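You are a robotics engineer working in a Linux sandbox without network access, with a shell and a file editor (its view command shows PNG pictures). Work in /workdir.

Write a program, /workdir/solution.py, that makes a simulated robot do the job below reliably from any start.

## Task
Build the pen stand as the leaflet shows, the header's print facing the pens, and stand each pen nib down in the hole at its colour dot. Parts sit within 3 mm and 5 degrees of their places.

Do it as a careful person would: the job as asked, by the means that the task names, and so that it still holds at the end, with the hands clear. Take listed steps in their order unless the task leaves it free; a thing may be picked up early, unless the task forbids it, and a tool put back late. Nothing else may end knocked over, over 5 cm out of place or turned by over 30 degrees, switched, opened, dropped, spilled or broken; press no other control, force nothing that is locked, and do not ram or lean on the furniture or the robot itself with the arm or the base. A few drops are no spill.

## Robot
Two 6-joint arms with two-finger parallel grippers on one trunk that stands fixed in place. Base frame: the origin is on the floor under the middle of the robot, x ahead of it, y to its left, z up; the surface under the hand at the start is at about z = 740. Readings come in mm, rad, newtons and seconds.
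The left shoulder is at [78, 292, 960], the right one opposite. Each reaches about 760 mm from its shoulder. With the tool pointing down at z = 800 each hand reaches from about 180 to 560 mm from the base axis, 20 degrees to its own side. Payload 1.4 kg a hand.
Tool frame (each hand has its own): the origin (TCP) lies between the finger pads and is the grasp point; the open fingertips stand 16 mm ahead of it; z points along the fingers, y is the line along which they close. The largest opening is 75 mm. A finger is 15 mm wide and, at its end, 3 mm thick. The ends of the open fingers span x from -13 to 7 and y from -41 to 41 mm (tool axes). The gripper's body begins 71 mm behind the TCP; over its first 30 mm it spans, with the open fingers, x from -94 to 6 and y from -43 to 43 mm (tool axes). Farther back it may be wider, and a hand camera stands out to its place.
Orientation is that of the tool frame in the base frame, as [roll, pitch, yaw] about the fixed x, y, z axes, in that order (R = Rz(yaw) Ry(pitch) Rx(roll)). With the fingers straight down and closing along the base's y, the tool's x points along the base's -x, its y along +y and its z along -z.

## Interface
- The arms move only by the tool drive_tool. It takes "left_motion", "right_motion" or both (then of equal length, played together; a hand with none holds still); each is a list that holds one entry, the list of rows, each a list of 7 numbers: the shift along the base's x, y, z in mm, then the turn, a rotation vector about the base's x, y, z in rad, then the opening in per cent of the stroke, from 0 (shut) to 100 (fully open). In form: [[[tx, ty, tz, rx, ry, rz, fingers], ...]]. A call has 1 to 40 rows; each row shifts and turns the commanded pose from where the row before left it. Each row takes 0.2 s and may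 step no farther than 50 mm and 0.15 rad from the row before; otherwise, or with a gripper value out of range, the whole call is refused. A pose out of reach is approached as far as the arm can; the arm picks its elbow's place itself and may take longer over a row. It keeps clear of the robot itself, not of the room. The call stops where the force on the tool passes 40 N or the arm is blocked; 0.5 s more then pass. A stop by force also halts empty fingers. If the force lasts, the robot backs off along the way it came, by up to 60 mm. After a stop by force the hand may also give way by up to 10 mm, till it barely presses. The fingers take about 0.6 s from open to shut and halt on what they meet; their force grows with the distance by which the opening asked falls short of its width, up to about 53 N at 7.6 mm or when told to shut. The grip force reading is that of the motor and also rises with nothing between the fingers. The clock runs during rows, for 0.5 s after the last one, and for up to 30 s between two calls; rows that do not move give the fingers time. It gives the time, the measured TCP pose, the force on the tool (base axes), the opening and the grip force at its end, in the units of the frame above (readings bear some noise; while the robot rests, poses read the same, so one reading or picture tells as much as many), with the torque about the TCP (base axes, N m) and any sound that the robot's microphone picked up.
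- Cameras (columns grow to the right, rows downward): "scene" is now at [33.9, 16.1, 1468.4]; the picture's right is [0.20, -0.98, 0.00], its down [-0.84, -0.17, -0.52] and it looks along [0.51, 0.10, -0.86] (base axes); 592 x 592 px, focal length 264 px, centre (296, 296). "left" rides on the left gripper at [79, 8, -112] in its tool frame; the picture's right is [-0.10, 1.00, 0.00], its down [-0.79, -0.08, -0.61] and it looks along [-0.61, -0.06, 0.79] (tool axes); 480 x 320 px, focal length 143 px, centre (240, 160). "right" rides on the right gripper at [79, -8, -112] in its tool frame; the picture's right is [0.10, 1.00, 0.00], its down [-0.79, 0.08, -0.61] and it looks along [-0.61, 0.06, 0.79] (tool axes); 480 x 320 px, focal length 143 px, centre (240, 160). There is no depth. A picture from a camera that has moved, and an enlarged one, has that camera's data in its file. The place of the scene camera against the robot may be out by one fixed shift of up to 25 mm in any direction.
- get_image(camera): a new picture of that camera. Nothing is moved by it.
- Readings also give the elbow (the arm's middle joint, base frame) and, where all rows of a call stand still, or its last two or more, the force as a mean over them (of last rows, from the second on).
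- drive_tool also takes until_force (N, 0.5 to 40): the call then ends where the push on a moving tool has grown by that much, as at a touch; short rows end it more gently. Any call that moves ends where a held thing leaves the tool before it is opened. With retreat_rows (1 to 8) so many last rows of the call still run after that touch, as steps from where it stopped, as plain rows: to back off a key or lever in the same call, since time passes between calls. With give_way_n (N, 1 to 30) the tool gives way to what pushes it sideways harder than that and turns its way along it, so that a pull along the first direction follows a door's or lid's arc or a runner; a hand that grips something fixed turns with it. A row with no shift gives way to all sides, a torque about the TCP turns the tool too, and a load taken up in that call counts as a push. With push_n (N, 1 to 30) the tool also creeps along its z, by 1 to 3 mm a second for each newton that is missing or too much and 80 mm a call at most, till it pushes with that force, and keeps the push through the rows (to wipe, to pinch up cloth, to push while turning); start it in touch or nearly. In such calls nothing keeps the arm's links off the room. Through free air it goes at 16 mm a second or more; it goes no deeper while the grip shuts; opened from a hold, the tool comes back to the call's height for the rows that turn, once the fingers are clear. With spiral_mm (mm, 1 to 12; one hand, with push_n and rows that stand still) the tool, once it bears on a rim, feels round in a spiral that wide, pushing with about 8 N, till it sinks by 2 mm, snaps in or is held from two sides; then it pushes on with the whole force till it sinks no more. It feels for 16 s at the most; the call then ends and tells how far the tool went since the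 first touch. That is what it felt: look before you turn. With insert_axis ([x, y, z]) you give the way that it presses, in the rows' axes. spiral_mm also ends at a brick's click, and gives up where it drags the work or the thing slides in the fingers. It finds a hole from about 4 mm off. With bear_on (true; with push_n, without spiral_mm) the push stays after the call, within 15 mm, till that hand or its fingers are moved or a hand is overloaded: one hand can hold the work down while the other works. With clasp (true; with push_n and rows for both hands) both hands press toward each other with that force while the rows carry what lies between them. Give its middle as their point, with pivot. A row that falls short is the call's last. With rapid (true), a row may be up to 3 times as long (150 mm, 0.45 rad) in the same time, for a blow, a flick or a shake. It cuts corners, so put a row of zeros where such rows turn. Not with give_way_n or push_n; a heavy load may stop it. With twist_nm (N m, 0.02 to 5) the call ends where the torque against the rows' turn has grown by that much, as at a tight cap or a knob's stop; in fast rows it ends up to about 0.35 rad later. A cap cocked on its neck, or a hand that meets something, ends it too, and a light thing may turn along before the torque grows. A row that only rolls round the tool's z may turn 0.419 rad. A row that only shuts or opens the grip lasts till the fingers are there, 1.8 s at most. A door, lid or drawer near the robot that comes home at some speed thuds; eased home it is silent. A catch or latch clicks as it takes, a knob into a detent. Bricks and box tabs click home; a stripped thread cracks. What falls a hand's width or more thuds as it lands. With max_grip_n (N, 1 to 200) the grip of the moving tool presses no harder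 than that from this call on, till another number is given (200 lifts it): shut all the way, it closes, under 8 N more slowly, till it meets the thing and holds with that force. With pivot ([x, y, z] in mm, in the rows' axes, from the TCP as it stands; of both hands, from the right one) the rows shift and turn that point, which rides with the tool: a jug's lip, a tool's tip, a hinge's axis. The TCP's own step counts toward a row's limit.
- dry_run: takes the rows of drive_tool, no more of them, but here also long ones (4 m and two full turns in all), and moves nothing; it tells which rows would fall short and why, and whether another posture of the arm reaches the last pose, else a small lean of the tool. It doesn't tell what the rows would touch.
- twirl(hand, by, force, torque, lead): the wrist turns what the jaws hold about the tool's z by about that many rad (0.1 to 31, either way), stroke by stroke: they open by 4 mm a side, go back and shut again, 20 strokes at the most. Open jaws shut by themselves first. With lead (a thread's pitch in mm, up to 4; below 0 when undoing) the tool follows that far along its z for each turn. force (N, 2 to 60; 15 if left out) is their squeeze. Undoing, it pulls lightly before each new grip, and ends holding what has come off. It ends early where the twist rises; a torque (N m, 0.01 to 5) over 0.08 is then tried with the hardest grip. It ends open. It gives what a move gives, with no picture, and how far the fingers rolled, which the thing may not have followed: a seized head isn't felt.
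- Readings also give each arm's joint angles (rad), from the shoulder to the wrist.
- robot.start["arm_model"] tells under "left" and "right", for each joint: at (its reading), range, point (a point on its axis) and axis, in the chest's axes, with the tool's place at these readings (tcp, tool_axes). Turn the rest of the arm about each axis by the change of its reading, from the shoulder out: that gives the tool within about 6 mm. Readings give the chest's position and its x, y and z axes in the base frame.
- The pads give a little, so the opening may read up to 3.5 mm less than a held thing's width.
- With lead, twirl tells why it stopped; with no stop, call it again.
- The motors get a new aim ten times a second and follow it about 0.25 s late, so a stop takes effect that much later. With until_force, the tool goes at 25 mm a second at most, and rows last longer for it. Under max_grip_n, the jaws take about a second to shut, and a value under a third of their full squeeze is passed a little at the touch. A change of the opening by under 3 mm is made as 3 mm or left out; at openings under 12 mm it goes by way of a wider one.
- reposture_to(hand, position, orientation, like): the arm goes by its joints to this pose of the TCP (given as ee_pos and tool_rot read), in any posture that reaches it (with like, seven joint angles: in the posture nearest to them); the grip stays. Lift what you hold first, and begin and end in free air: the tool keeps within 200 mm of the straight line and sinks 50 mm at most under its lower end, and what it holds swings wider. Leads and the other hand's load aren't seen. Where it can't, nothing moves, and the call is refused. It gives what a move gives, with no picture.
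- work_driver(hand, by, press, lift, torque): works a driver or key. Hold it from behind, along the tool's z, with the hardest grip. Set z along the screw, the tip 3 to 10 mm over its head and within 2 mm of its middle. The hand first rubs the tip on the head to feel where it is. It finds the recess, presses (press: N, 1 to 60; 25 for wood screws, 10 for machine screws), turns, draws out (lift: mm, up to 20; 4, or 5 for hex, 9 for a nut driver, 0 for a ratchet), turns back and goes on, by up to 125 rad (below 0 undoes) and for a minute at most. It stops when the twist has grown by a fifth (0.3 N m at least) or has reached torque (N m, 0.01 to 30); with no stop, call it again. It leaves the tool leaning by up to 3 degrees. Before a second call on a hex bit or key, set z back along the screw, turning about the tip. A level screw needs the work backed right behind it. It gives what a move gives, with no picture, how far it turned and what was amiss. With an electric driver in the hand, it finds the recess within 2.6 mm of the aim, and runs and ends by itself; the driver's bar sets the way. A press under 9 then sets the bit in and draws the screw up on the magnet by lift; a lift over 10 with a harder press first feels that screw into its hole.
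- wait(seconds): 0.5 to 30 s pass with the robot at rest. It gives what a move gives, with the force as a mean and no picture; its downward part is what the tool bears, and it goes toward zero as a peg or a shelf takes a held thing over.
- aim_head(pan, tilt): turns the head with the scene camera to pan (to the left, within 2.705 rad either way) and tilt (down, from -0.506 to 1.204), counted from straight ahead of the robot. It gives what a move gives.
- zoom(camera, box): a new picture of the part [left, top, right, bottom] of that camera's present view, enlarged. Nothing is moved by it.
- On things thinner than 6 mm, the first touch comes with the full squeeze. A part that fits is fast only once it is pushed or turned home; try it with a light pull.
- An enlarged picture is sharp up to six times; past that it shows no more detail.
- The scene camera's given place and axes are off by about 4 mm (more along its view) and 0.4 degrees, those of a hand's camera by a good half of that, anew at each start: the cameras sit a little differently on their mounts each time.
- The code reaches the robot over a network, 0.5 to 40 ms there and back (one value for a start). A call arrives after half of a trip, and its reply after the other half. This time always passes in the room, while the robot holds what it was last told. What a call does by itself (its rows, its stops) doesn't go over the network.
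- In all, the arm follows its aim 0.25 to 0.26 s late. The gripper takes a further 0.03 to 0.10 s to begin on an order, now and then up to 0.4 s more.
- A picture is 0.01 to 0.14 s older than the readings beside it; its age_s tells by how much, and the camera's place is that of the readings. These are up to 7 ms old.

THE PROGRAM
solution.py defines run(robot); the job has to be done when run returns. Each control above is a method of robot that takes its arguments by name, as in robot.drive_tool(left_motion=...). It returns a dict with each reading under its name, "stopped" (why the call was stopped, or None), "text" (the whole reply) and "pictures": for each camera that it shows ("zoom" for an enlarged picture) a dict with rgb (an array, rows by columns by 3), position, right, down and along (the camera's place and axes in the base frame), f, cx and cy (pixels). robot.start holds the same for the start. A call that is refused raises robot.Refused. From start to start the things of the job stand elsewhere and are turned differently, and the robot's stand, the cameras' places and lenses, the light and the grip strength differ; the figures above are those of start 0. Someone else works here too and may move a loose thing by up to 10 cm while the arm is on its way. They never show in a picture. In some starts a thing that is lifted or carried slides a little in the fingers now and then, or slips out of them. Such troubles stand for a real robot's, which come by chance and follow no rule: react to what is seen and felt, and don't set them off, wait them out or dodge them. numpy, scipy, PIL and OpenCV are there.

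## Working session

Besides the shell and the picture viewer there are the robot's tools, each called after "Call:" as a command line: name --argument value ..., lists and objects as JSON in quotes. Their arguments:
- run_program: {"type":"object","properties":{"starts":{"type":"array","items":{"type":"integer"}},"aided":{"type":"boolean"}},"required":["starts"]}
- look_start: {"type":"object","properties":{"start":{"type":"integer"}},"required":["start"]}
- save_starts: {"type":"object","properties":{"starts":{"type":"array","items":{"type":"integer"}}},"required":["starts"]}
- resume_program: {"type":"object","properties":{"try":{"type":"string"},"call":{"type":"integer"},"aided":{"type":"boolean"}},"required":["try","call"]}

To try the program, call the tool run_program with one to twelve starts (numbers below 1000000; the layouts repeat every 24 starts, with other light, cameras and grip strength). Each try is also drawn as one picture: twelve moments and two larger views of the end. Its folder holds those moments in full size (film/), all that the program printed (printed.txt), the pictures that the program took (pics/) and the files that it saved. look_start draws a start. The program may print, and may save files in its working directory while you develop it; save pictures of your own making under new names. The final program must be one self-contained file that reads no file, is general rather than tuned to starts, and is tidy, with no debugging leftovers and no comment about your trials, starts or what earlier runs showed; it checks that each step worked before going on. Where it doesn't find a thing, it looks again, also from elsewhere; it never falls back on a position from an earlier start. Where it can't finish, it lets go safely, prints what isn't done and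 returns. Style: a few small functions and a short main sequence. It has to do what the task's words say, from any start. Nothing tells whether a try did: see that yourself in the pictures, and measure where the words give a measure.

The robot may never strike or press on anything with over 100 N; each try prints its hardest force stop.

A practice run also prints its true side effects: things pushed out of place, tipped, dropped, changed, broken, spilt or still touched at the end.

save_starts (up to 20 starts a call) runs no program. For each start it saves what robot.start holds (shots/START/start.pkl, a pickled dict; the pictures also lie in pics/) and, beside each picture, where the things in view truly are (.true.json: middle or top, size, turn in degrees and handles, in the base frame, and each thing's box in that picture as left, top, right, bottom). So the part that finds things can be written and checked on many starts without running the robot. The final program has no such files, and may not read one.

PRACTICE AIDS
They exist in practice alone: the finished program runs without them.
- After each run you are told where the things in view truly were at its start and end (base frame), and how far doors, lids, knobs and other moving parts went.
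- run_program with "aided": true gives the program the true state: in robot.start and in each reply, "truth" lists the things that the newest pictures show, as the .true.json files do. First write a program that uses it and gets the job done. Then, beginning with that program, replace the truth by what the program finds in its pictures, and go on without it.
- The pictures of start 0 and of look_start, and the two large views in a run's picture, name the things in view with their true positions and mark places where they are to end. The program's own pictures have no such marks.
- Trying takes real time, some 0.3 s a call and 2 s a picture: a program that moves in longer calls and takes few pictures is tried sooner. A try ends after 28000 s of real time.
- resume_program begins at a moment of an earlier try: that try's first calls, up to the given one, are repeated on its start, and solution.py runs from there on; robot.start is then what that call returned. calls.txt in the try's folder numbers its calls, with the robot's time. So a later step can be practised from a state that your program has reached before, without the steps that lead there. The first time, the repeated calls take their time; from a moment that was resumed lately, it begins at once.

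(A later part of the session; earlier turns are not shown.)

Call:
run_program --starts '[0,1,2,3,4,5,6,7,8,9,10,11]' --aided true

```text
start 0: the program ran to its end; ended at 390 s after 159 calls; force stops 0; side effects: none; picture: runs/023_start0/film.png
truly, at the start (base frame, mm): pen stand base middle [452.0, 101.0, 751.0], turned -83.0 degrees; side panel middle [326.0, 426.0, 809.0], turned -6.0 degrees; side panel middle [380.0, 418.0, 809.0], turned 174.0 degrees; header board middle [446.0, 420.0, 871.0], turned -96.0 degrees; step block middle [299.0, 158.0, 763.0], turned -114.0 degrees; three-hole plate middle [345.0, -119.0, 757.0], turned -96.0 degrees; two-hole plate middle [265.0, -111.0, 757.0], turned -96.0 degrees; stick pen middle [522.0, -119.0, 820.0], turned -113.0 degrees; stick pen middle [506.0, -158.0, 820.0], turned -113.0 degrees; stick pen middle [490.0, -196.0, 820.0], turned -113.0 degrees; stick pen middle [473.0, -235.0, 820.0], turned -113.0 degrees; stick pen middle [457.0, -274.0, 820.0], turned -113.0 degrees; slotted block middle [386.0, 427.0, 753.0], turned -96.0 degrees; plate rest middle [305.0, -115.0, 747.0], turned -96.0 degrees; pen block middle [490.0, -195.0, 760.0], turned -113.0 degrees
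truly, at the end (base frame, mm): pen stand base middle [476.0, 117.0, 751.0], turned -84.0 degrees; side panel middle [212.0, 192.0, 742.0], turned -19.0 degrees; side panel middle [380.0, 418.0, 809.0], turned 174.0 degrees; header board middle [446.0, 420.0, 871.0], turned -96.0 degrees; step block middle [300.0, 157.0, 763.0], turned -114.0 degrees; three-hole plate middle [345.0, -119.0, 757.0], turned -96.0 degrees; two-hole plate middle [265.0, -111.0, 757.0], turned -96.0 degrees; stick pen middle [522.0, -119.0, 820.0], turned -113.0 degrees; stick pen middle [506.0, -158.0, 820.0], turned -113.0 degrees; stick pen middle [490.0, -196.0, 820.0], turned -113.0 degrees; stick pen middle [473.0, -235.0, 820.0], turned -113.0 degrees; stick pen middle [457.0, -274.0, 820.0], turned -113.0 degrees; slotted block middle [386.0, 427.0, 753.0], turned -96.0 degrees
Taking stock, as test drop.
Taking stock, as no hand can take the right side panel to its place.
Taking stock, as no hand can take the right side panel to its place.
Taking stock, as no hand can take the right side panel to its place.
Taking stock, as no hand can take the right side panel to its place.
Taking stock, as no hand can take the right side panel to its place.
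Taking stock, as no hand can take the right side panel to its place.
Taking stock, as no hand can take the right side panel to its place.
Not done: right side panel, left side panel, step block, header, front plate, back plate, pen, pen, pen, pen, pen

start 1: the program ran to its end; ended at 1209 s after 739 calls; force stops 0; side effects: none; picture: runs/023_start1/film.png
truly, at the start (base frame, mm): pen stand base middle [458.0, 37.0, 751.0], turned -44.0 degrees; side panel middle [362.0, 300.0, 809.0], turned -9.0 degrees; side panel middle [416.0, 290.0, 809.0], turned 171.0 degrees; header board middle [482.0, 289.0, 871.0], turned -99.0 degrees; step block middle [287.0, -64.0, 763.0], turned 101.0 degrees; three-hole plate middle [385.0, -282.0, 757.0], turned -91.0 degrees; two-hole plate middle [305.0, -280.0, 757.0], turned -91.0 degrees; stick pen middle [562.0, -133.0, 820.0], turned -105.0 degrees; stick pen middle [551.0, -173.0, 820.0], turned -105.0 degrees; stick pen middle [541.0, -214.0, 820.0], turned -105.0 degrees; stick pen middle [530.0, -255.0, 820.0], turned -105.0 degrees; stick pen middle [519.0, -295.0, 820.0], turned -105.0 degrees; plate rest middle [345.0, -281.0, 747.0], turned -91.0 degrees; pen block middle [541.0, -212.0, 760.0], turned -105.0 degrees; slotted block middle [422.0, 298.0, 753.0], turned -99.0 degrees
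truly, at the end (base frame, mm): pen stand base middle [400.0, 40.0, 751.0], turned -84.0 degrees; side panel middle [399.0, -40.0, 805.0], turned -84.0 degrees; side panel middle [383.0, 119.0, 805.0], turned -84.0 degrees; header board middle [456.0, 46.0, 867.0], turned -84.0 degrees; step block middle [418.0, 42.0, 779.0], turned 96.0 degrees; three-hole plate middle [361.0, 36.0, 815.0], turned -84.0 degrees; two-hole plate middle [417.0, 42.0, 857.0], turned -84.0 degrees; stick pen middle [414.0, 72.0, 858.0], turned 32.0 degrees; stick pen middle [365.0, -10.0, 818.0], turned -69.0 degrees; stick pen middle [356.0, 82.0, 818.0], turned -54.0 degrees; stick pen middle [421.0, 12.0, 858.0], turned -70.0 degrees; stick pen middle [361.0, 37.0, 818.0], turned -54.0 degrees; plate rest middle [345.0, -281.0, 747.0], turned -91.0 degrees; slotted block middle [422.0, 298.0, 753.0], turned -99.0 degrees
truly, parts that move: light switch rocker turns from -7 (shut) to 7 (open) degrees: 7 at the start, 7 to 7 on the way, 7 at the end
Taking stock, as test drop.
Taking stock, as the pen does not go in.
The pen stand is built and filled.

start 2: the program ran to its end; ended at 559 s after 288 calls; force stops 0; side effects: stand step on the floor; picture: runs/023_start2/film.png
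truly, at the start (base frame, mm): pen stand base middle [412.0, -5.0, 751.0], turned -180.0 degrees; side panel middle [302.0, 327.0, 809.0], turned -3.0 degrees; side panel middle [357.0, 322.0, 809.0], turned 177.0 degrees; header board middle [423.0, 327.0, 871.0], turned -93.0 degrees; step block middle [344.0, 173.0, 763.0], turned -3.0 degrees; three-hole plate middle [389.0, -247.0, 757.0], turned -108.0 degrees; two-hole plate middle [313.0, -222.0, 757.0], turned -108.0 degrees; stick pen middle [504.0, -161.0, 820.0], turned -92.0 degrees; stick pen middle [502.0, -203.0, 820.0], turned -92.0 degrees; stick pen middle [500.0, -245.0, 820.0], turned -92.0 degrees; stick pen middle [498.0, -287.0, 820.0], turned -92.0 degrees; stick pen middle [497.0, -329.0, 820.0], turned -92.0 degrees; slotted block middle [362.0, 331.0, 753.0], turned -93.0 degrees; plate rest middle [351.0, -234.0, 747.0], turned -108.0 degrees; pen block middle [500.0, -243.0, 760.0], turned -92.0 degrees
truly, at the end (base frame, mm): pen stand base middle [411.0, 27.0, 751.0], turned -83.0 degrees; side panel middle [412.0, -54.0, 805.0], turned -84.0 degrees; side panel middle [393.0, 105.0, 805.0], turned -83.0 degrees; header board middle [423.0, 327.0, 871.0], turned -93.0 degrees; step block middle [122.0, 314.0, 21.0], turned -162.0 degrees; three-hole plate middle [389.0, -247.0, 757.0], turned -108.0 degrees; two-hole plate middle [313.0, -222.0, 757.0], turned -108.0 degrees; stick pen middle [504.0, -161.0, 820.0], turned -92.0 degrees; stick pen middle [502.0, -203.0, 820.0], turned -92.0 degrees; stick pen middle [500.0, -245.0, 820.0], turned -92.0 degrees; stick pen middle [498.0, -287.0, 820.0], turned -92.0 degrees; stick pen middle [497.0, -329.0, 820.0], turned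 -92.0 degrees; slotted block middle [362.0, 331.0, 753.0], turned -93.0 degrees; plate rest middle [351.0, -234.0, 747.0], turned -108.0 degrees
Taking stock, as test drop.
Taking stock, as the step block is not where it was.
Taking stock, as the step block is not to be seen.
Taking stock, as the step block is not to be seen.
Taking stock, as the step block is not to be seen.
Taking stock, as the step block is not to be seen.
Taking stock, as the step block is not to be seen.
Taking stock, as the step block is not to be seen.
Not done: step block, header, front plate, back plate, pen, pen, pen, pen, pen

start 3: the program ran to its end; ended at 1142 s after 722 calls; force stops 0; side effects: none; picture: runs/023_start3/film.png
truly, at the start (base frame, mm): pen stand base middle [496.0, 68.0, 751.0], turned 180.0 degrees; side panel middle [301.0, 269.0, 809.0], turned 9.0 degrees; side panel middle [356.0, 275.0, 809.0], turned -171.0 degrees; header board middle [419.0, 294.0, 871.0], turned -81.0 degrees; step block middle [335.0, -100.0, 763.0], turned -179.0 degrees; three-hole plate middle [392.0, -257.0, 757.0], turned -79.0 degrees; two-hole plate middle [314.0, -272.0, 757.0], turned -79.0 degrees; stick pen middle [553.0, -204.0, 820.0], turned -103.0 degrees; stick pen middle [544.0, -245.0, 820.0], turned -103.0 degrees; stick pen middle [534.0, -286.0, 820.0], turned -103.0 degrees; stick pen middle [524.0, -327.0, 820.0], turned -103.0 degrees; stick pen middle [514.0, -368.0, 820.0], turned -103.0 degrees; plate rest middle [353.0, -264.0, 747.0], turned -79.0 degrees; slotted block middle [360.0, 285.0, 753.0], turned -81.0 degrees; pen block middle [534.0, -284.0, 760.0], turned -103.0 degrees
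truly, at the end (base frame, mm): pen stand base middle [407.0, 37.0, 751.0], turned -83.0 degrees; side panel middle [407.0, -43.0, 805.0], turned -84.0 degrees; side panel middle [389.0, 116.0, 805.0], turned -83.0 degrees; header board middle [463.0, 44.0, 867.0], turned -84.0 degrees; step block middle [425.0, 40.0, 779.0], turned 96.0 degrees; three-hole plate middle [369.0, 34.0, 815.0], turned -83.0 degrees; two-hole plate middle [425.0, 40.0, 857.0], turned -83.0 degrees; stick pen middle [421.0, 70.0, 858.0], turned -113.0 degrees; stick pen middle [374.0, -11.0, 818.0], turned -68.0 degrees; stick pen middle [365.0, 79.0, 818.0], turned -54.0 degrees; stick pen middle [429.0, 9.0, 858.0], turned -54.0 degrees; stick pen middle [370.0, 34.0, 818.0], turned -39.0 degrees; slotted block middle [360.0, 285.0, 753.0], turned -81.0 degrees; plate rest middle [353.0, -264.0, 747.0], turned -79.0 degrees
Taking stock, as test drop.
Taking stock, as the back plate is not where it was.
Taking stock, as test drop.
Taking stock, as no hand can take the pen there.
The pen stand is built and filled.

start 4: the program ran to its end; ended at 370 s after 234 calls; force stops 0; side effects: none; picture: runs/023_start4/film.png
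truly, at the start (base frame, mm): pen stand base middle [504.0, -13.0, 751.0], turned 77.0 degrees; side panel middle [406.0, 282.0, 809.0], turned 20.0 degrees; side panel middle [459.0, 298.0, 809.0], turned -160.0 degrees; header board middle [518.0, 329.0, 871.0], turned -70.0 degrees; step block middle [334.0, 91.0, 763.0], turned 94.0 degrees; three-hole plate middle [400.0, -233.0, 757.0], turned -88.0 degrees; two-hole plate middle [320.0, -236.0, 757.0], turned -88.0 degrees; stick pen middle [490.0, -204.0, 820.0], turned -92.0 degrees; stick pen middle [489.0, -246.0, 820.0], turned -92.0 degrees; stick pen middle [488.0, -288.0, 820.0], turned -92.0 degrees; stick pen middle [486.0, -330.0, 820.0], turned -92.0 degrees; stick pen middle [485.0, -372.0, 820.0], turned -92.0 degrees; plate rest middle [360.0, -234.0, 747.0], turned -88.0 degrees; pen block middle [487.0, -286.0, 760.0], turned -92.0 degrees; slotted block middle [461.0, 308.0, 753.0], turned -70.0 degrees
truly, at the end (base frame, mm): pen stand base middle [467.0, 34.0, 751.0], turned -74.0 degrees; side panel middle [407.0, 281.0, 809.0], turned 19.0 degrees; side panel middle [459.0, 298.0, 809.0], turned -160.0 degrees; header board middle [518.0, 329.0, 871.0], turned -70.0 degrees; step block middle [334.0, 91.0, 763.0], turned 94.0 degrees; three-hole plate middle [400.0, -233.0, 757.0], turned -88.0 degrees; two-hole plate middle [320.0, -236.0, 757.0], turned -88.0 degrees; stick pen middle [490.0, -204.0, 820.0], turned -92.0 degrees; stick pen middle [489.0, -246.0, 820.0], turned -92.0 degrees; stick pen middle [488.0, -288.0, 820.0], turned -92.0 degrees; stick pen middle [486.0, -330.0, 820.0], turned -92.0 degrees; stick pen middle [485.0, -372.0, 820.0], turned -92.0 degrees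; plate rest middle [360.0, -234.0, 747.0], turned -88.0 degrees; slotted block middle [461.0, 308.0, 753.0], turned -70.0 degrees; pen block middle [487.0, -286.0, 760.0], turned -92.0 degrees
Taking stock, as the left hand cannot reach there.
Taking stock, as no hand can take the right side panel to its place.
Taking stock, as no hand can take the right side panel to its place.
Taking stock, as no hand can take the right side panel to its place.
Taking stock, as no hand can take the right side panel to its place.
Taking stock, as no hand can take the right side panel to its place.
Taking stock, as no hand can take the right side panel to its place.
Taking stock, as no hand can take the right side panel to its place.
Not done: right side panel, left side panel, step block, header, front plate, back plate, pen, pen, pen, pen, pen

start 5: the program ran to its end; ended at 258 s after 153 calls; force stops 0; side effects: none; picture: runs/023_start5/film.png
truly, at the start (base frame, mm): pen stand base middle [487.0, -47.0, 751.0], turned -70.0 degrees; side panel middle [424.0, 179.0, 809.0], turned 33.0 degrees; side panel middle [472.0, 207.0, 809.0], turned -147.0 degrees; header board middle [522.0, 251.0, 871.0], turned -57.0 degrees; step block middle [303.0, -5.0, 763.0], turned 140.0 degrees; three-hole plate middle [397.0, -358.0, 757.0], turned -87.0 degrees; two-hole plate middle [318.0, -363.0, 757.0], turned -87.0 degrees; stick pen middle [569.0, -309.0, 820.0], turned -104.0 degrees; stick pen middle [559.0, -349.0, 820.0], turned -104.0 degrees; stick pen middle [548.0, -390.0, 820.0], turned -104.0 degrees; stick pen middle [538.0, -431.0, 820.0], turned -104.0 degrees; stick pen middle [528.0, -472.0, 820.0], turned -104.0 degrees; plate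 rest middle [357.0, -361.0, 747.0], turned -87.0 degrees; pen block middle [549.0, -388.0, 760.0], turned -104.0 degrees; slotted block middle [471.0, 218.0, 753.0], turned -57.0 degrees; leaflet middle [730.0, -174.0, 873.0], turned -89.0 degrees
truly, at the end (base frame, mm): pen stand base middle [325.0, -58.0, 751.0], turned -84.0 degrees; side panel middle [324.0, -138.0, 805.0], turned -84.0 degrees; side panel middle [388.0, 97.0, 771.0], turned -80.0 degrees; header board middle [522.0, 251.0, 871.0], turned -57.0 degrees; step block middle [275.0, 137.0, 763.0], turned -179.0 degrees; three-hole plate middle [397.0, -358.0, 757.0], turned -87.0 degrees; two-hole plate middle [318.0, -363.0, 757.0], turned -87.0 degrees; stick pen middle [569.0, -309.0, 820.0], turned -104.0 degrees; stick pen middle [559.0, -349.0, 820.0], turned -104.0 degrees; stick pen middle [548.0, -390.0, 820.0], turned -104.0 degrees; stick pen middle [538.0, -431.0, 820.0], turned -104.0 degrees; stick pen middle [528.0, -472.0, 820.0], turned -104.0 degrees; plate rest middle [357.0, -361.0, 747.0], turned -87.0 degrees; long ruler middle [458.0, 737.0, 867.0], turned -96.0 degrees
Taking stock, as test drop.
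Taking stock, as no hand can take the left side panel to its place.
Taking stock, as the left hand cannot reach there.
Taking stock, as the left hand cannot reach there.
Taking stock, as the left hand cannot reach there.
Taking stock, as the left hand cannot reach there.
Taking stock, as the left hand cannot reach there.
Taking stock, as the left hand cannot reach there.
Not done: left side panel, step block, header, front plate, back plate, pen, pen, pen, pen, pen

start 6: the program ran to its end; ended at 466 s after 219 calls; force stops 0; side effects: none; picture: runs/023_start6/film.png
truly, at the start (base frame, mm): pen stand base middle [290.0, 200.0, 751.0], turned 1.0 degrees; side panel middle [268.0, 411.0, 809.0], turned 5.0 degrees; side panel middle [323.0, 413.0, 809.0], turned -175.0 degrees; header board middle [387.0, 427.0, 871.0], turned -85.0 degrees; step block middle [376.0, 44.0, 763.0], turned 70.0 degrees; three-hole plate middle [356.0, -139.0, 757.0], turned -88.0 degrees; two-hole plate middle [276.0, -142.0, 757.0], turned -88.0 degrees; stick pen middle [476.0, -85.0, 820.0], turned -89.0 degrees; stick pen middle [477.0, -127.0, 820.0], turned -89.0 degrees; stick pen middle [477.0, -169.0, 820.0], turned -89.0 degrees; stick pen middle [478.0, -211.0, 820.0], turned -89.0 degrees; stick pen middle [479.0, -253.0, 820.0], turned -89.0 degrees; slotted block middle [327.0, 423.0, 753.0], turned -85.0 degrees; plate rest middle [316.0, -141.0, 747.0], turned -88.0 degrees; pen block middle [477.0, -168.0, 760.0], turned -89.0 degrees
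truly, at the end (base frame, mm): pen stand base middle [422.0, 141.0, 751.0], turned -75.0 degrees; side panel middle [268.0, 411.0, 809.0], turned 5.0 degrees; side panel middle [323.0, 413.0, 809.0], turned -175.0 degrees; header board middle [387.0, 427.0, 871.0], turned -85.0 degrees; step block middle [531.0, 280.0, 763.0], turned 92.0 degrees; three-hole plate middle [356.0, -139.0, 757.0], turned -88.0 degrees; two-hole plate middle [276.0, -142.0, 757.0], turned -88.0 degrees; stick pen middle [476.0, -85.0, 820.0], turned -89.0 degrees; stick pen middle [477.0, -127.0, 820.0], turned -89.0 degrees; stick pen middle [477.0, -169.0, 820.0], turned -89.0 degrees; stick pen middle [478.0, -211.0, 820.0], turned -89.0 degrees; stick pen middle [479.0, -253.0, 820.0], turned -89.0 degrees; slotted block middle [327.0, 423.0, 753.0], turned -85.0 degrees
Taking stock, as the left hand stopped: row 16 (row 16: the arm would meet the other arm; short by 6.0 mm and 0.035 rad).
Taking stock, as the fingers do not get round the rim of the base.
Taking stock, as the fingers do not get round the rim of the base.
Taking stock, as the fingers do not get round the rim of the base.
Taking stock, as the left hand stopped: row 21 (row 21: joint 6 at its end (1 is at the shoulder); short by 4.0 mm and 0.035 rad).
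Taking stock, as the left hand cannot reach there.
Taking stock, as the left hand cannot reach there.
Taking stock, as the left hand cannot reach there.
Not done: right side panel, left side panel, step block, header, front plate, back plate, pen, pen, pen, pen, pen

start 7: the program ran to its end; ended at 1208 s after 730 calls; force stops 0; side effects: none; picture: runs/023_start7/film.png
truly, at the start (base frame, mm): pen stand base middle [462.0, 41.0, 751.0], turned 82.0 degrees; side panel middle [455.0, 262.0, 809.0], turned 8.0 degrees; side panel middle [510.0, 267.0, 809.0], turned -172.0 degrees; header board middle [574.0, 285.0, 871.0], turned -82.0 degrees; step block middle [304.0, -26.0, 763.0], turned -73.0 degrees; three-hole plate middle [415.0, -290.0, 757.0], turned -76.0 degrees; two-hole plate middle [337.0, -309.0, 757.0], turned -76.0 degrees; stick pen middle [528.0, -174.0, 820.0], turned -94.0 degrees; stick pen middle [525.0, -216.0, 820.0], turned -94.0 degrees; stick pen middle [522.0, -258.0, 820.0], turned -94.0 degrees; stick pen middle [520.0, -300.0, 820.0], turned -94.0 degrees; stick pen middle [517.0, -342.0, 820.0], turned -94.0 degrees; plate rest middle [376.0, -300.0, 747.0], turned -76.0 degrees; slotted block middle [514.0, 277.0, 753.0], turned -82.0 degrees; pen block middle [522.0, -256.0, 760.0], turned -94.0 degrees
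truly, at the end (base frame, mm): pen stand base middle [429.0, 25.0, 751.0], turned -84.0 degrees; side panel middle [428.0, -56.0, 805.0], turned -84.0 degrees; side panel middle [412.0, 104.0, 805.0], turned -84.0 degrees; header board middle [484.0, 30.0, 867.0], turned -84.0 degrees; step block middle [447.0, 26.0, 779.0], turned -84.0 degrees; three-hole plate middle [391.0, 21.0, 815.0], turned -84.0 degrees; two-hole plate middle [447.0, 27.0, 857.0], turned -84.0 degrees; stick pen middle [444.0, 57.0, 858.0], turned -54.0 degrees; stick pen middle [397.0, -25.0, 818.0], turned -69.0 degrees; stick pen middle [386.0, 66.0, 818.0], turned -54.0 degrees; stick pen middle [450.0, -2.0, 858.0], turned -174.0 degrees; stick pen middle [392.0, 20.0, 818.0], turned 167.0 degrees; plate rest middle [376.0, -300.0, 747.0], turned -77.0 degrees
Taking stock, as test drop.
Taking stock, as test drop.
The pen stand is built and filled.

start 8: the program ran to its end; ended at 565 s after 385 calls; force stops 0; side effects: none; picture: runs/023_start8/film.png
truly, at the start (base frame, mm): pen stand base middle [508.0, 53.0, 751.0], turned 70.0 degrees; side panel middle [421.0, 319.0, 809.0], turned -12.0 degrees; side panel middle [475.0, 306.0, 809.0], turned 168.0 degrees; header board middle [541.0, 301.0, 871.0], turned -102.0 degrees; step block middle [301.0, 231.0, 763.0], turned 69.0 degrees; three-hole plate middle [402.0, -247.0, 757.0], turned -117.0 degrees; two-hole plate middle [331.0, -211.0, 757.0], turned -117.0 degrees; stick pen middle [580.0, -150.0, 820.0], turned -103.0 degrees; stick pen middle [571.0, -191.0, 820.0], turned -103.0 degrees; stick pen middle [561.0, -232.0, 820.0], turned -103.0 degrees; stick pen middle [552.0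, -273.0, 820.0], turned -103.0 degrees; stick pen middle [542.0, -314.0, 820.0], turned -103.0 degrees; plate rest middle [367.0, -229.0, 747.0], turned -117.0 degrees; slotted block middle [482.0, 314.0, 753.0], turned -102.0 degrees; pen block middle [562.0, -231.0, 760.0], turned -103.0 degrees
truly, at the end (base frame, mm): pen stand base middle [406.0, 53.0, 751.0], turned -85.0 degrees; side panel middle [405.0, -28.0, 805.0], turned -85.0 degrees; side panel middle [390.0, 131.0, 805.0], turned -84.0 degrees; header board middle [461.0, 58.0, 867.0], turned -84.0 degrees; step block middle [424.0, 54.0, 779.0], turned 96.0 degrees; three-hole plate middle [338.0, 46.0, 785.0], turned -84.0 degrees; two-hole plate middle [331.0, -211.0, 757.0], turned -117.0 degrees; stick pen middle [580.0, -150.0, 820.0], turned -103.0 degrees; stick pen middle [571.0, -191.0, 820.0], turned -103.0 degrees; stick pen middle [561.0, -232.0, 820.0], turned -103.0 degrees; stick pen middle [552.0, -273.0, 820.0], turned -103.0 degrees; stick pen middle [542.0, -314.0, 820.0], turned -103.0 degrees; plate rest middle [367.0, -229.0, 747.0], turned -117.0 degrees; slotted block middle [481.0, 313.0, 753.0], turned -103.0 degrees
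Taking stock, as the right hand stopped: stopped in row 4 (right hand): the held thing left the tool; the commanded pose is now the measured one.
Taking stock, as the front plate is not where it was.
Taking stock, as the front plate is not where it was.
Taking stock, as the front plate is not where it was.
Taking stock, as the front plate is not where it was.
Taking stock, as the front plate is not where it was.
Taking stock, as the front plate is not where it was.
Taking stock, as the front plate is not where it was.
Not done: front plate, back plate, pen, pen, pen, pen, pen

start 9: the program ran to its end; ended at 1137 s after 586 calls; force stops 0; side effects: none; picture: runs/023_start9/film.png
truly, at the start (base frame, mm): pen stand base middle [506.0, 41.0, 751.0], turned -116.0 degrees; side panel middle [402.0, 345.0, 809.0], turned 10.0 degrees; side panel middle [457.0, 352.0, 809.0], turned -170.0 degrees; header board middle [520.0, 372.0, 871.0], turned -80.0 degrees; step block middle [315.0, 142.0, 763.0], turned -12.0 degrees; three-hole plate middle [399.0, -250.0, 757.0], turned -97.0 degrees; two-hole plate middle [320.0, -240.0, 757.0], turned -97.0 degrees; stick pen middle [521.0, -139.0, 820.0], turned -100.0 degrees; stick pen middle [514.0, -180.0, 820.0], turned -100.0 degrees; stick pen middle [507.0, -221.0, 820.0], turned -100.0 degrees; stick pen middle [500.0, -263.0, 820.0], turned -100.0 degrees; stick pen middle [493.0, -304.0, 820.0], turned -100.0 degrees; plate rest middle [359.0, -245.0, 747.0], turned -97.0 degrees; slotted block middle [460.0, 362.0, 753.0], turned -80.0 degrees; pen block middle [507.0, -220.0, 760.0], turned -100.0 degrees
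truly, at the end (base frame, mm): pen stand base middle [483.0, 76.0, 751.0], turned -84.0 degrees; side panel middle [482.0, -5.0, 805.0], turned -84.0 degrees; side panel middle [465.0, 155.0, 805.0], turned -84.0 degrees; header board middle [540.0, 82.0, 867.0], turned -84.0 degrees; step block middle [501.0, 78.0, 779.0], turned -84.0 degrees; three-hole plate middle [445.0, 72.0, 815.0], turned -84.0 degrees; two-hole plate middle [500.0, 78.0, 857.0], turned -84.0 degrees; stick pen middle [497.0, 107.0, 858.0], turned -54.0 degrees; stick pen middle [514.0, -180.0, 820.0], turned -99.0 degrees; stick pen middle [507.0, -222.0, 820.0], turned -99.0 degrees; stick pen middle [598.0, -137.0, 746.0], turned 1.0 degrees; stick pen middle [493.0, -304.0, 820.0], turned -99.0 degrees; plate rest middle [359.0, -245.0, 747.0], turned -97.0 degrees; slotted block middle [463.0, 362.0, 753.0], turned -61.0 degrees
truly, parts that move: light switch rocker turns from -7 (shut) to 7 (open) degrees: 7 at the start, 7 to 7 on the way, 7 at the end
Taking stock, as test drop.
Taking stock, as test drop.
Taking stock, as no hand can take the pen to its place.
Taking stock, as no hand can take the pen to its place.
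Taking stock, as no hand can take the pen to its place.
Taking stock, as no hand can take the pen to its place.
Taking stock, as no hand can take the pen to its place.
Taking stock, as no hand can take the pen to its place.
Not done: pen, pen, pen, pen

start 10: the program ran to its end; ended at 325 s after 187 calls; force stops 0; side effects: none; picture: runs/023_start10/film.png
truly, at the start (base frame, mm): pen stand base middle [418.0, -4.0, 751.0], turned -158.0 degrees; side panel middle [289.0, 284.0, 809.0], turned -16.0 degrees; side panel middle [341.0, 267.0, 809.0], turned 164.0 degrees; header board middle [406.0, 257.0, 871.0], turned -106.0 degrees; step block middle [239.0, -42.0, 763.0], turned 113.0 degrees; three-hole plate middle [354.0, -290.0, 757.0], turned -99.0 degrees; two-hole plate middle [275.0, -277.0, 757.0], turned -99.0 degrees; stick pen middle [457.0, -267.0, 820.0], turned -74.0 degrees; stick pen middle [469.0, -308.0, 820.0], turned -74.0 degrees; stick pen middle [480.0, -348.0, 820.0], turned -74.0 degrees; stick pen middle [492.0, -389.0, 820.0], turned -74.0 degrees; stick pen middle [503.0, -429.0, 820.0], turned -74.0 degrees; slotted block middle [348.0, 274.0, 753.0], turned -106.0 degrees; plate rest middle [315.0, -284.0, 747.0], turned -99.0 degrees; pen block middle [480.0, -347.0, 760.0], turned -74.0 degrees
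truly, at the end (base frame, mm): pen stand base middle [418.0, -1.0, 751.0], turned -84.0 degrees; side panel middle [189.0, 339.0, 742.0], turned 136.0 degrees; side panel middle [341.0, 267.0, 809.0], turned 164.0 degrees; header board middle [407.0, 257.0, 871.0], turned -106.0 degrees; step block middle [239.0, -42.0, 763.0], turned 113.0 degrees; three-hole plate middle [354.0, -290.0, 757.0], turned -99.0 degrees; two-hole plate middle [275.0, -277.0, 757.0], turned -99.0 degrees; stick pen middle [457.0, -267.0, 820.0], turned -74.0 degrees; stick pen middle [469.0, -308.0, 820.0], turned -74.0 degrees; stick pen middle [480.0, -348.0, 820.0], turned -74.0 degrees; stick pen middle [492.0, -389.0, 820.0], turned -74.0 degrees; stick pen middle [503.0, -429.0, 820.0], turned -74.0 degrees; plate rest middle [315.0, -284.0, 747.0], turned -99.0 degrees; slotted block middle [349.0, 274.0, 753.0], turned -106.0 degrees; long ruler middle [408.0, 787.0, 867.0], turned -96.0 degrees; pen block middle [480.0, -347.0, 760.0], turned -74.0 degrees
Taking stock, as test drop.
Taking stock, as the right side panel is not where it was.
Taking stock, as the right side panel is not where it was.
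Taking stock, as the right side panel is not where it was.
Taking stock, as the right side panel is not where it was.
Taking stock, as the right side panel is not where it was.
Taking stock, as the right side panel is not where it was.
Taking stock, as the right side panel is not where it was.
Not done: right side panel, left side panel, step block, header, front plate, back plate, pen, pen, pen, pen, pen

start 11: the program ran to its end; ended at 308 s after 162 calls; force stops 0; side effects: none; picture: runs/023_start11/film.png
truly, at the start (base frame, mm): pen stand base middle [366.0, 75.0, 751.0], turned -21.0 degrees; side panel middle [279.0, 358.0, 809.0], turned 1.0 degrees; side panel middle [334.0, 357.0, 809.0], turned -179.0 degrees; header board middle [399.0, 367.0, 871.0], turned -89.0 degrees; step block middle [530.0, 47.0, 763.0], turned -94.0 degrees; three-hole plate middle [341.0, -184.0, 757.0], turned -95.0 degrees; two-hole plate middle [261.0, -177.0, 757.0], turned -95.0 degrees; stick pen middle [469.0, -120.0, 820.0], turned -78.0 degrees; stick pen middle [477.0, -161.0, 820.0], turned -78.0 degrees; stick pen middle [486.0, -202.0, 820.0], turned -78.0 degrees; stick pen middle [494.0, -243.0, 820.0], turned -78.0 degrees; stick pen middle [503.0, -284.0, 820.0], turned -78.0 degrees; slotted block middle [338.0, 366.0, 753.0], turned -89.0 degrees; plate rest middle [301.0, -181.0, 747.0], turned -95.0 degrees; pen block middle [485.0, -201.0, 760.0], turned -78.0 degrees; leaflet middle [698.0, 176.0, 873.0], turned -84.0 degrees
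truly, at the end (base frame, mm): pen stand base middle [383.0, 93.0, 751.0], turned -76.0 degrees; side panel middle [301.0, 134.0, 764.0], turned -36.0 degrees; side panel middle [334.0, 357.0, 809.0], turned -179.0 degrees; header board middle [399.0, 367.0, 871.0], turned -89.0 degrees; step block middle [530.0, 47.0, 763.0], turned -94.0 degrees; three-hole plate middle [341.0, -184.0, 757.0], turned -95.0 degrees; two-hole plate middle [261.0, -177.0, 757.0], turned -95.0 degrees; stick pen middle [469.0, -120.0, 820.0], turned -78.0 degrees; stick pen middle [477.0, -161.0, 820.0], turned -78.0 degrees; stick pen middle [486.0, -202.0, 820.0], turned -78.0 degrees; stick pen middle [494.0, -243.0, 820.0], turned -78.0 degrees; stick pen middle [503.0, -284.0, 820.0], turned -78.0 degrees; slotted block middle [338.0, 366.0, 753.0], turned -89.0 degrees; plate rest middle [301.0, -181.0, 747.0], turned -95.0 degrees
Taking stock, as test drop.
Taking stock, as no hand can take the right side panel to its place.
Taking stock, as no hand can take the right side panel to its place.
Taking stock, as no hand can take the right side panel to its place.
Taking stock, as no hand can take the right side panel to its place.
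Taking stock, as no hand can take the right side panel to its place.
Taking stock, as no hand can take the right side panel to its place.
Taking stock, as no hand can take the right side panel to its place.
Not done: right side panel, left side panel, step block, header, front plate, back plate, pen, pen, pen, pen, pen
```

```bash
cd /workdir; grep -v "review\|layout\|no plan" runs/023_start4/log.txt | cut -c1-200 | head -150 | tail -110
```

```text
STROKE base left [ -82.     16.26   31.85 -122.05  122.05   10.68] 42 42 [440.  40. 740.  -0.  -0. -93.]
   route right 2 30 32 60
   route left 1 22 60 37
  look 9 base:97/99 all 97/99 z 1.8
    settle left [-0.71  0.71  0.91 -0.23 -0.02  0.15] 1.4 [0. 0. 0. 0. 0. 0.]
  look 10 base:98/99 all 98/99 z 1.6
    settle left [-0.57  0.12 -0.92  0.01  0.11  0.06] 1.1 [0. 0. 0. 0. 0. 0.]
    settle left [-0.    0.33  1.96 -0.14 -0.18  0.1 ] 2.0 [ 0.07  0.16 -0.09 -0.02  0.08  0.13]
    settle left [ 0.98 -0.41  0.24  0.01 -0.05  0.05] 1.1 [ 0.06  0.02 -0.05 -0.01  0.03  0.15]
    settle left [-0.12  0.77  1.88 -0.15 -0.18  0.05] 2.0 [ 0.03 -0.04  0.04 -0.05  0.01  0.14]
    lower (0, 0, 0) [-0.2   0.49 -0.82  0.22 -0.05 -0.06] 0.8
   at grasp [ 0.06  0.49  0.66  0.22 -0.05 -0.06]
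   width base 31.2
  look 11 base:97/93 all 97/93 z 1.5
   slid [-2.1  17.4   0.14 -0.15 -0.03  2.25]
  look 12 base:96/95 all 96/95 z 1.0
   slid [-1.36 -3.47  0.13 -0.18  0.02 -0.11]
  look 13 base:97/95 all 97/95 z 1.1
   slid [-1.15 -4.63  0.12 -0.22 -0.01 -0.49]
  look 14 base:96/93 all 96/93 z 2.0
CHECKPOINT 79 t 141.4
PICK right side panel left 0.11 [   0.     23.71   86.59 -117.56  117.56   18.62] (np.int64(55), np.int64(55))
   route left 3 22 38 23
  look 15 rights:87/86 rack:98/98 leftsi:94/94 header:94/91 all 93/93 z 2.9
    settle left [ 0.83  1.01  0.26 -0.03  0.06  0.06] 1.3 [0. 0. 0. 0. 0. 0.]
  look 16 rights:83/92 rack:97/96 leftsi:92/89 header:93/94 all 91/93 z 1.4
    settle left [-0.65  0.14 -0.22  0.03 -0.24  0.03] 0.8 [0. 0. 0. 0. 0. 0.]
   at grasp [-0.65  0.14 -0.22  0.03 -0.24  0.03]
   width right side panel 4.2
    settle left [ 0.86  1.27  1.58 -0.31 -0.09  0.43] 2.2 [0. 0. 0. 0. 0. 0.]
  look 17 rights:94/86 all 94/86 z 1.2
   in hand [ 0.11 -0.19  1.48  0.28  0.23  0.21] 4.2
   route left 2 22 14 19
   watch 7 [np.float64(0.325), np.float64(0.341), np.float64(0.39)] False
   route right 1 22 60 43
  look 18 base:98/98/89 rights:87/88/86 all 97/95/88 z 4.0
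   part off 34 [-7.61  3.34 -7.56  3.94  1.42  0.31] in hand [ 1.85 -0.05  2.63  0.02 -4.12  0.17]
TROUBLE the left hand cannot reach there call 96
   route left 2 30 30 37
   route right 1 30 47 60
  look 19 base:97 all 97 z 0.6
  look 20 rack:98 leftsi:93 header:94 all 95 z 0.9
  look 21 plater:66 frontp:97 backpl:97 all 89 z 0.4
  look 22 penblo:97 pen:75 pen:74 pen:76 pen:78 pen:76 all 81 z 1.0
  look 23 stepbl:97 all 97 z 0.2
STROKE base right [   5.     55.     30.66 -173.87    0.     46.59] 5 5 [440.  40. 740.   0.   0. -84.]
   route right 2 22 60 31
  look 24 base:93/95 all 93/95 z 1.7
    settle right [ 0.42  0.5  -0.87 -0.   -0.06 -0.08] 1.1 [0. 0. 0. 0. 0. 0.]
  look 25 base:95/96 all 95/96 z 0.9
    settle right [-0.14  0.64 -1.18  0.05 -0.06  0.06] 1.3 [0. 0. 0. 0. 0. 0.]
    settle right [-0.51 -0.13 -0.72  0.08  0.1  -0.1 ] 0.9 [ 0.01  0.35 -0.49  0.21  0.02 -0.07]
    settle right [ 1.28  0.23  0.9  -0.23  0.06  0.05] 1.6 [-0.01  0.38 -0.45  0.14 -0.05 -0.04]
    settle right [-0.74 -0.48  0.34  0.17  0.1  -0.15] 0.9 [ 0.01  0.31 -0.39  0.07 -0.01 -0.01]
    lower (0, 0, 0) [-1.99 -2.33 -2.01  0.15 -0.3  -0.14] 2.7
   at grasp [-1.24 -2.34 -0.72  0.15 -0.3  -0.14]
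   width base 30.3
  look 26 base:96/96 all 96/96 z 1.0
   slid [ 0.85  0.7   0.24 -0.21  0.06 -0.29]
  look 27 base:94/96 all 94/96 z 1.5
CHECKPOINT 128 t 228.2
TROUBLE no hand can take the right side panel to its place call 128
   route right 2 30 31 60
  look 28 base:97 all 97 z 0.5
  look 29 rack:98 leftsi:94 header:94 all 96 z 0.3
  look 30 plater:65 frontp:99 backpl:96 all 88 z 0.3
  look 31 penblo:97 pen:75 pen:75 pen:77 pen:77 pen:80 all 81 z 0.6
  look 32 stepbl:97 all 97 z 0.2
STROKE base right [  82.     14.58   31.4  -116.4   116.4    20.53] 5 5 [460.  40. 740.   0.   0. -75.]
   route right 2 22 60 35
  look 33 base:90/98 all 90/98 z 1.5
    settle right [ 0.89 -0.49 -0.28  0.06  0.09 -0.12] 1.1 [0. 0. 0. 0. 0. 0.]
  look 34 base:91/98 all 91/98 z 0.6
    settle right [ 1.32 -0.09 -0.59 -0.13  0.25 -0.15] 1.5 [0. 0. 0. 0. 0. 0.]
    settle right [ 0.18 -0.22  0.07  0.35 -0.06 -0.03] 0.4 [ 0.    0.13 -0.19 -0.08  0.19  0.1 ]
    lower (0, 0, 0) [-1.83  0.98 -1.35 -0.27 -0.32 -0.14] 1.9
   at grasp [-1.32  0.98  0.06 -0.27 -0.32 -0.14]
   width base 31.2
  look 35 base:95/99 all 95/99 z 1.5
   slid [-1.48 -9.22 -0.   -0.11  0.01  0.41]
  look 36 base:96/99 all 96/99 z 1.5
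   slid [-0.37 -4.5   0.11 -0.13  0.04  0.9 ]
  look 37 base:95/99 all 95/99 z 1.0
   slid [-0.43 -2.36  0.03 -0.18  0.03  0.71]
  look 38 base:95/95 all 95/95 z 1.4
CHECKPOINT 162 t 280.1
TROUBLE no hand can take the right side panel to its place call 162
   route right 2 30 37 60
  look 39 base:97 all 97 z 0.5
  look 40 rack:98 leftsi:94 header:95 all 96 z 0.3
  look 41 plater:67 frontp:98 backpl:97 all 89 z 0.2
  look 42 penblo:97 pen:73 pen:74 pen:77 pen:76 pen:80 all 81 z 0.4
  look 43 stepbl:97 all 97 z 0.2
CHECKPOINT 170 t 289.7
TROUBLE no hand can take the right side panel to its place call 170
  look 44 base:97 all 97 z 0.6
  look 45 rack:98 leftsi:94 header:95 all 96 z 0.3
  look 46 plater:66 frontp:97 backpl:98 all 89 z 0.2
  look 47 penblo:97 pen:76 pen:78 pen:76 pen:78 pen:82 all 82 z 0.3
  look 48 stepbl:96 all 96 z 0.1
CHECKPOINT 177 t 294.8
TROUBLE no hand can take the right side panel to its place call 177
  look 49 base:97 all 97 z 0.6
  look 50 rack:98 leftsi:94 header:97 all 97 z 0.3
  look 51 plater:66 frontp:98 backpl:98 all 89 z 0.2
  look 52 penblo:97 pen:76 pen:76 pen:77 pen:79 pen:80 all 82 z 0.3
  look 53 stepbl:97 all 97 z 0.1
CHECKPOINT 184 t 299.8
TROUBLE no hand can take the right side panel to its place call 184
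  look 54 base:97 all 97 z 0.6
```

```bash
cd /workdir; grep -v "review\|layout\|no plan\|^find" runs/023_start6/log.txt | cut -c1-200 | head -150
```

```text
   route left 1 30 60 59
   route right 1 30 60 59
survey [  27.7    20.3  1458.42   -0.02   -0.15   -0.  ] [0.97 0.9  0.69 0.88 0.   0.91 0.89 0.91 0.96 0.9  0.89 0.73 0.79 0.82 0.74 0.79]
   route left 1 45 59 60
  look 1 :96 :96 all 98 z 2.0
mount [-1.51 -0.58  5.81  0.   -0.01  0.01]
  look 2 base:99 rack:85 plater:66 penblo:92 rights:89 leftsi:95 header:83 frontp:98 backpl:99 pen:82 pen:94 pen:98 pen:96 pen:92 all 91 z 0.7
bias left [-0.05  0.05  0.22  0.48 -0.55  0.67] [-5.62  1.14 -0.9 ]
   route right 1 45 59 60
  look 3 :94 :94 all 96 z 0.4
mount [ 0.57  0.02 -0.46  0.01  0.01 -0.01]
  look 4 base:97 rack:79 plater:85 penblo:97 rights:78 leftsi:86 header:89 frontp:98 backpl:89 pen:93 pen:90 pen:88 pen:93 pen:91 all 90 z 1.8
bias right [ 0.21 -0.28 -0.21 -2.26  0.21 -0.9 ] [-21.87  -1.6   -0.8 ]
PICK step block left 0.48 [  0.   0.  32.   0. 180.   0.] (np.int64(92), np.int64(92))
   route left 1 22 60 16
  look 5 stepbl:97/89 all 97/89 z 0.7
    settle left [ 0.16 -0.6   0.63 -0.12 -0.2   0.16] 0.9 [0. 0. 0. 0. 0. 0.]
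  look 6 stepbl:92/90 all 92/90 z 1.6
    settle left [-0.24 -1.01  0.31  0.14  0.06  0.05] 1.1 [0. 0. 0. 0. 0. 0.]
   at grasp [-0.24 -1.01  0.31  0.14  0.06  0.05]
   width step block 41.6
    settle left [-0.03 -2.82  4.34  0.58 -0.28  0.11] 5.3 [0. 0. 0. 0. 0. 0.]
    settle left [-0.11 -0.76  1.66  0.17  0.12  0.17] 1.9 [ 0.02 -0.21 -0.52  0.39  0.42  0.12]
  look 7 stepbl:95/89 all 95/89 z 1.0
   in hand [ 0.15  0.15 -0.13  0.03 -0.67  0.08] 41.6
   route left 4 22 19 25
   watch 8 [np.float64(0.476), np.float64(0.504), np.float64(0.505)] False
   route right 1 22 60 45
  look 8 stepbl:96/89/97 all 96/89/97 z 2.4
   part off 25 [-3.81  1.82 -2.49  0.24  0.28 -0.04] in hand [ 0.15  0.11 -0.08 -0.04 -0.73  0.09]
    settle left [-1.5  -2.86  4.86  0.58 -0.06  0.39] 6.4 [0. 0. 0. 0. 0. 0.]
    settle left [ 0.47 -0.24  2.11  0.24 -0.35 -0.13] 2.7 [-0.16 -0.26 -0.51  0.29  0.12  0.17]
    settle left [ 0.1  -0.04  0.22  0.01  0.05 -0.23] 0.4 [-0.07 -0.4  -0.45  0.28  0.3   0.2 ]
  look 9 stepbl:95/90/97 all 95/90/97 z 1.3
   part off 14 [1.31 0.42 2.63 0.04 0.02 0.33] in hand [ 0.12  0.11 -0.11 -0.08 -0.82  0.1 ]
    lower (0, 0, 0) [ 0.34 -0.72 -0.13  0.04  0.04 -0.33] 0.1
  look 10 stepbl:94/92/97 all 94/92/97 z 1.2
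   part off 0 [-0.37 -1.38 -0.75 -0.2   0.04  0.17] in hand [ 0.13  0.11 -0.13 -0.15 -0.82  0.11]
  look 11 stepbl:95/84/88 all 95/84/88 z 1.8
SEATED step block [ 1.01 -2.04 -0.49 -0.07  0.18  1.23]
STROKE base left [  0.  55.  32.   0. 180.   0.] 28 28 [380. 140. 740.   0.   0. -75.]
   route left 2 22 21 37
  look 12 base:98/88 all 98/88 z 1.4
    settle left [ 0.88 -0.66 -0.06  0.2   0.18  0.12] 1.2 [0. 0. 0. 0. 0. 0.]
  look 13 base:97/82 all 97/82 z 0.8
    settle left [ 0.37 -0.1   0.47 -0.02  0.05  0.1 ] 0.6 [0. 0. 0. 0. 0. 0.]
    lower (0, 0, 0) [ 0.32 -0.12  0.54  0.03  0.22  0.04] -0.5
   at grasp [ 0.32 -0.13  2.04  0.03  0.22  0.04]
   width base 30.4
TROUBLE the left hand stopped: row 16 (row 16: the arm would meet the other arm; short by 6.0 mm and 0.035 rad) call 72
   route left 4 30 -8 59
   route right 4 30 59 60
  look 14 base:7 all 7 z 0.4
   SUSPECTS ['base']
  look 15 base:16 all 16 z 1.6
  look 16 base:99 all 99 z 0.4
  look 17 rack:94 rights:93 leftsi:94 header:98 all 96 z 0.4
  look 18 plater:78 frontp:93 backpl:92 all 89 z 0.5
  look 19 penblo:90 pen:78 pen:82 pen:89 pen:78 pen:84 all 84 z 0.8
  look 20 stepbl:95 all 95 z 0.5
STROKE base left [  0.  55.  32.   0. 180.   0.] 17 17 [400. 140. 740.   0.   0. -75.]
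   route left 2 22 59 39
  look 21 base:99/83 all 99/83 z 0.4
    settle left [-23.77  -5.46   1.63   0.53  -5.1    3.41] 25.9 [0. 0. 0. 0. 0. 0.]
    settle left [-11.97   1.48  -0.23  -0.76  -2.44   0.71] 12.8 [-1.21  0.11  0.17  1.72  1.72  1.62]
    settle left [-10.31   2.6    0.06  -0.71  -2.32   0.31] 11.3 [-1.42  0.16  0.34  1.72  1.72  1.72]
    settle left [-9.15  2.51  0.86 -0.78 -2.09  0.31] 10.1 [-1.46  0.21  0.39  1.72  1.72  1.72]
  look 22 base:98/81 all 98/81 z 0.8
    settle left [-8.4   2.04  1.18 -0.31 -2.08  0.15] 9.3 [-1.51  0.23  0.4   1.72  1.71  1.72]
    settle left [-9.1   2.42  0.59 -0.53 -2.08  0.26] 10.0 [-1.5   0.25  0.4   1.72  1.72  1.72]
    settle left [-8.94  1.46  1.48 -0.42 -2.02  0.26] 9.7 [-1.52  0.27  0.44  1.72  1.72  1.72]
    settle left [-7.85  2.63  0.99 -0.65 -1.91  0.26] 8.9 [-1.57  0.25  0.46  1.72  1.72  1.72]
    lower (0, 0, 0) [-7.08  1.35  0.07 -0.48 -1.91  0.26] -0.1
   at grasp [-7.08  1.35  1.57 -0.48 -1.91  0.26]
   width base 30.4
  look 23 base:97/93 all 97/93 z 2.7
   slid [-22.7    2.01   0.13  -0.14   0.04   1.27]
  look 24 base:99/93 all 99/93 z 2.2
   slid [-1.84  7.04  0.15 -0.13  0.02 -1.19]
  look 25 base:98/94 all 98/94 z 2.3
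   slid [ 3.94  4.77  0.18 -0.14  0.08 -0.66]
  look 26 base:99/96 all 99/96 z 4.2
STROKE base left [  0.  55.  32.   0. 180.   0.] 4 4 [400. 140. 740.   0.   0. -75.]
   route left 1 22 34 39
  look 27 base:98/97 all 98/97 z 1.8
    settle left [-20.84  10.97   0.85   0.44  -5.1    3.19] 24.8 [0. 0. 0. 0. 0. 0.]
    settle left [-12.67   5.2   -2.54   0.12  -3.03   1.83] 14.7 [ 0.2  -1.47  1.72  0.54  1.72  1.72]
    settle left [-14.09   5.87  -6.8   -0.22  -3.15   1.82] 17.5 [ 0.18 -1.65  1.72  0.69  1.72  1.72]
    settle left [-13.64   6.09  -6.11  -0.23  -3.04   1.71] 16.9 [ 0.14 -1.66  1.72  0.68  1.72  1.72]
  look 28 base:96/95 all 96/95 z 1.3
    settle left [-13.63   5.53  -6.75  -0.06  -3.26   1.84] 17.0 [ 0.1  -1.69  1.72  0.67  1.72  1.72]
    settle left [-14.46   6.66  -6.83  -0.23  -3.27   1.77] 18.1 [ 0.08 -1.66  1.72  0.67  1.72  1.72]
    settle left [-14.15   7.78  -7.63  -0.23  -3.27   1.77] 18.6 [ 0.05 -1.68  1.72  0.65  1.72  1.72]
    settle left [-13.5    8.05  -6.93  -0.35  -3.27   1.66] 18.0 [ 0.06 -1.72  1.72  0.55  1.72  1.72]
    lower (0, 0, 0) [-13.83   7.42  -6.14  -0.22  -3.38   1.83] 6.1
    lower (0, 1.5, 0) [-14.24   8.87  -7.65  -0.18  -3.27   1.72] 7.6
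    lower (0, -1.5, 0) [-13.85   5.65  -6.55  -0.23  -3.38   1.77] 6.5
    lower (1.5, 0, 0) [-12.99   7.75  -6.84  -0.35  -3.22   1.71] 6.8
    lower (-1.5, 0, 0) [-15.8    8.24  -5.64  -0.34  -3.27   1.83] 5.6
TROUBLE the fingers do not get round the rim of the base call 141
   route left 3 30 39 59
  look 29 base:98 all 98 z 0.6
  look 30 rack:96 rights:92 leftsi:95 header:98 all 96 z 0.3
  look 31 plater:74 frontp:93 backpl:91 all 88 z 0.4
  look 32 penblo:92 pen:79 pen:86 pen:90 pen:74 pen:82 all 85 z 0.6
  look 33 stepbl:95 all 95 z 0.4
STROKE base left [  0.  55.  32.   0. 180.   0.] 7 7 [380. 140. 740.   0.   0. -75.]
   route left 3 22 58 39
  look 34 base:98/95 all 98/95 z 0.5
    settle left [-21.28  11.09   0.68   0.4   -5.12   3.36] 25.2 [0. 0. 0. 0. 0. 0.]
    settle left [-13.26   6.21  -3.37  -0.16  -3.22   1.65] 15.8 [ 0.16 -1.49  1.72  0.52  1.72  1.72]
    settle left [-13.47   5.85  -6.08   0.02  -3.22   1.77] 16.7 [ 0.16 -1.61  1.72  0.77  1.72  1.72]
    settle left [-13.02   6.08  -6.89   0.07  -2.99   1.77] 16.6 [ 0.15 -1.65  1.72  0.73  1.72  1.72]
  look 35 base:96/95 all 96/95 z 0.8
    settle left [-14.34   6.7   -7.06  -0.18  -3.39   1.96] 18.1 [ 0.14 -1.72  1.72  0.56  1.72  1.72]
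    settle left [-14.24   6.73  -6.37  -0.24  -3.16   1.96] 17.8 [ 0.13 -1.71  1.72  0.55  1.72  1.72]
    settle left [-14.49   7.28  -7.56  -0.29  -3.28   1.96] 18.7 [ 0.1  -1.72  1.72  0.54  1.72  1.72]
    settle left [-14.1    8.83  -8.54  -0.52  -3.4    1.83] 19.5 [ 0.08 -1.72  1.72  0.49  1.72  1.72]
    lower (0, 0, 0) [-14.36   7.19  -6.47  -0.17  -3.39   1.96] 6.5
    lower (0, 1.5, 0) [-14.26   9.82  -6.98  -0.25  -3.11   1.68] 7.0
    lower (0, -1.5, 0) [-14.24   5.67  -6.28  -0.25  -3.16   1.85] 6.3
    lower (1.5, 0, 0) [-11.92   7.32  -6.17  -0.29  -3.29   1.96] 6.2
    lower (-1.5, 0, 0) [-16.06   7.05  -6.56  -0.35  -3.4    2.01] 6.5
TROUBLE the fingers do not get round the rim of the base call 174
   route left 2 30 39 59
  look 36 base:99 all 99 z 0.5
  look 37 rack:97 rights:92 leftsi:97 header:98 all 97 z 0.2
  look 38 plater:76 frontp:93 backpl:91 all 88 z 0.3
  look 39 penblo:91 pen:78 pen:85 pen:92 pen:74 pen:65 all 82 z 1.5
  look 40 stepbl:95 all 95 z 0.3
STROKE base left [  0.  55.  32.   0. 180.   0.] 4 4 [400. 140. 740.   0.   0. -75.]
   route left 2 22 58 39
  look 41 base:98/97 all 98/97 z 0.4
    settle left [-21.49  11.48   1.21   0.32  -4.94   3.38] 25.6 [0. 0. 0. 0. 0. 0.]
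    settle left [-14.08   6.95  -5.92  -0.29  -3.22   1.79] 17.6 [ 0.11 -1.66  1.72  0.47  1.72  1.72]
    settle left [-14.71   6.99  -6.82  -0.22  -3.33   1.85] 18.5 [ 0.08 -1.72  1.72  0.51  1.72  1.72]
    settle left [-13.92   7.1   -5.74   0.    -3.16   1.97] 17.4 [ 0.06 -1.72  1.72  0.48  1.72  1.72]
  look 42 base:97/95 all 97/95 z 1.0
    settle left [-15.19   7.61  -8.56  -0.38  -3.43   1.99] 19.8 [ 0.06 -1.72  1.72  0.36  1.72  1.72]
    settle left [-14.64   7.86  -6.98  -0.26  -3.31   2.  ] 18.8 [ 0.03 -1.71  1.72  0.3   1.72  1.72]
    settle left [-14.65   8.27  -5.77  -0.44  -3.31   1.88] 18.6 [ 0.02 -1.72  1.72  0.24  1.72  1.72]
    settle left [-14.66   8.68  -6.96  -0.5   -3.43   1.76] 19.2 [ 0.02 -1.72  1.72  0.3   1.72  1.72]
    lower (0, 0, 0) [-14.35   7.2   -4.98  -0.26  -3.42   1.88] 5.0
    lower (0, 1.5, 0) [-14.41   9.67  -6.88  -0.32  -3.43   1.88] 6.8
    lower (0, -1.5, 0) [-15.     7.33  -6.56  -0.48  -3.55   2.1 ] 6.5
    lower (1.5, 0, 0) [-13.89   8.15  -6.57  -0.37  -3.43   1.99] 6.5
    lower (-1.5, 0, 0) [-16.72   8.33  -6.46  -0.49  -3.54   1.87] 6.4
TROUBLE the fingers do not get round the rim of the base call 207
   route left 3 30 42 59
  look 43 base:98 all 98 z 0.3
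```

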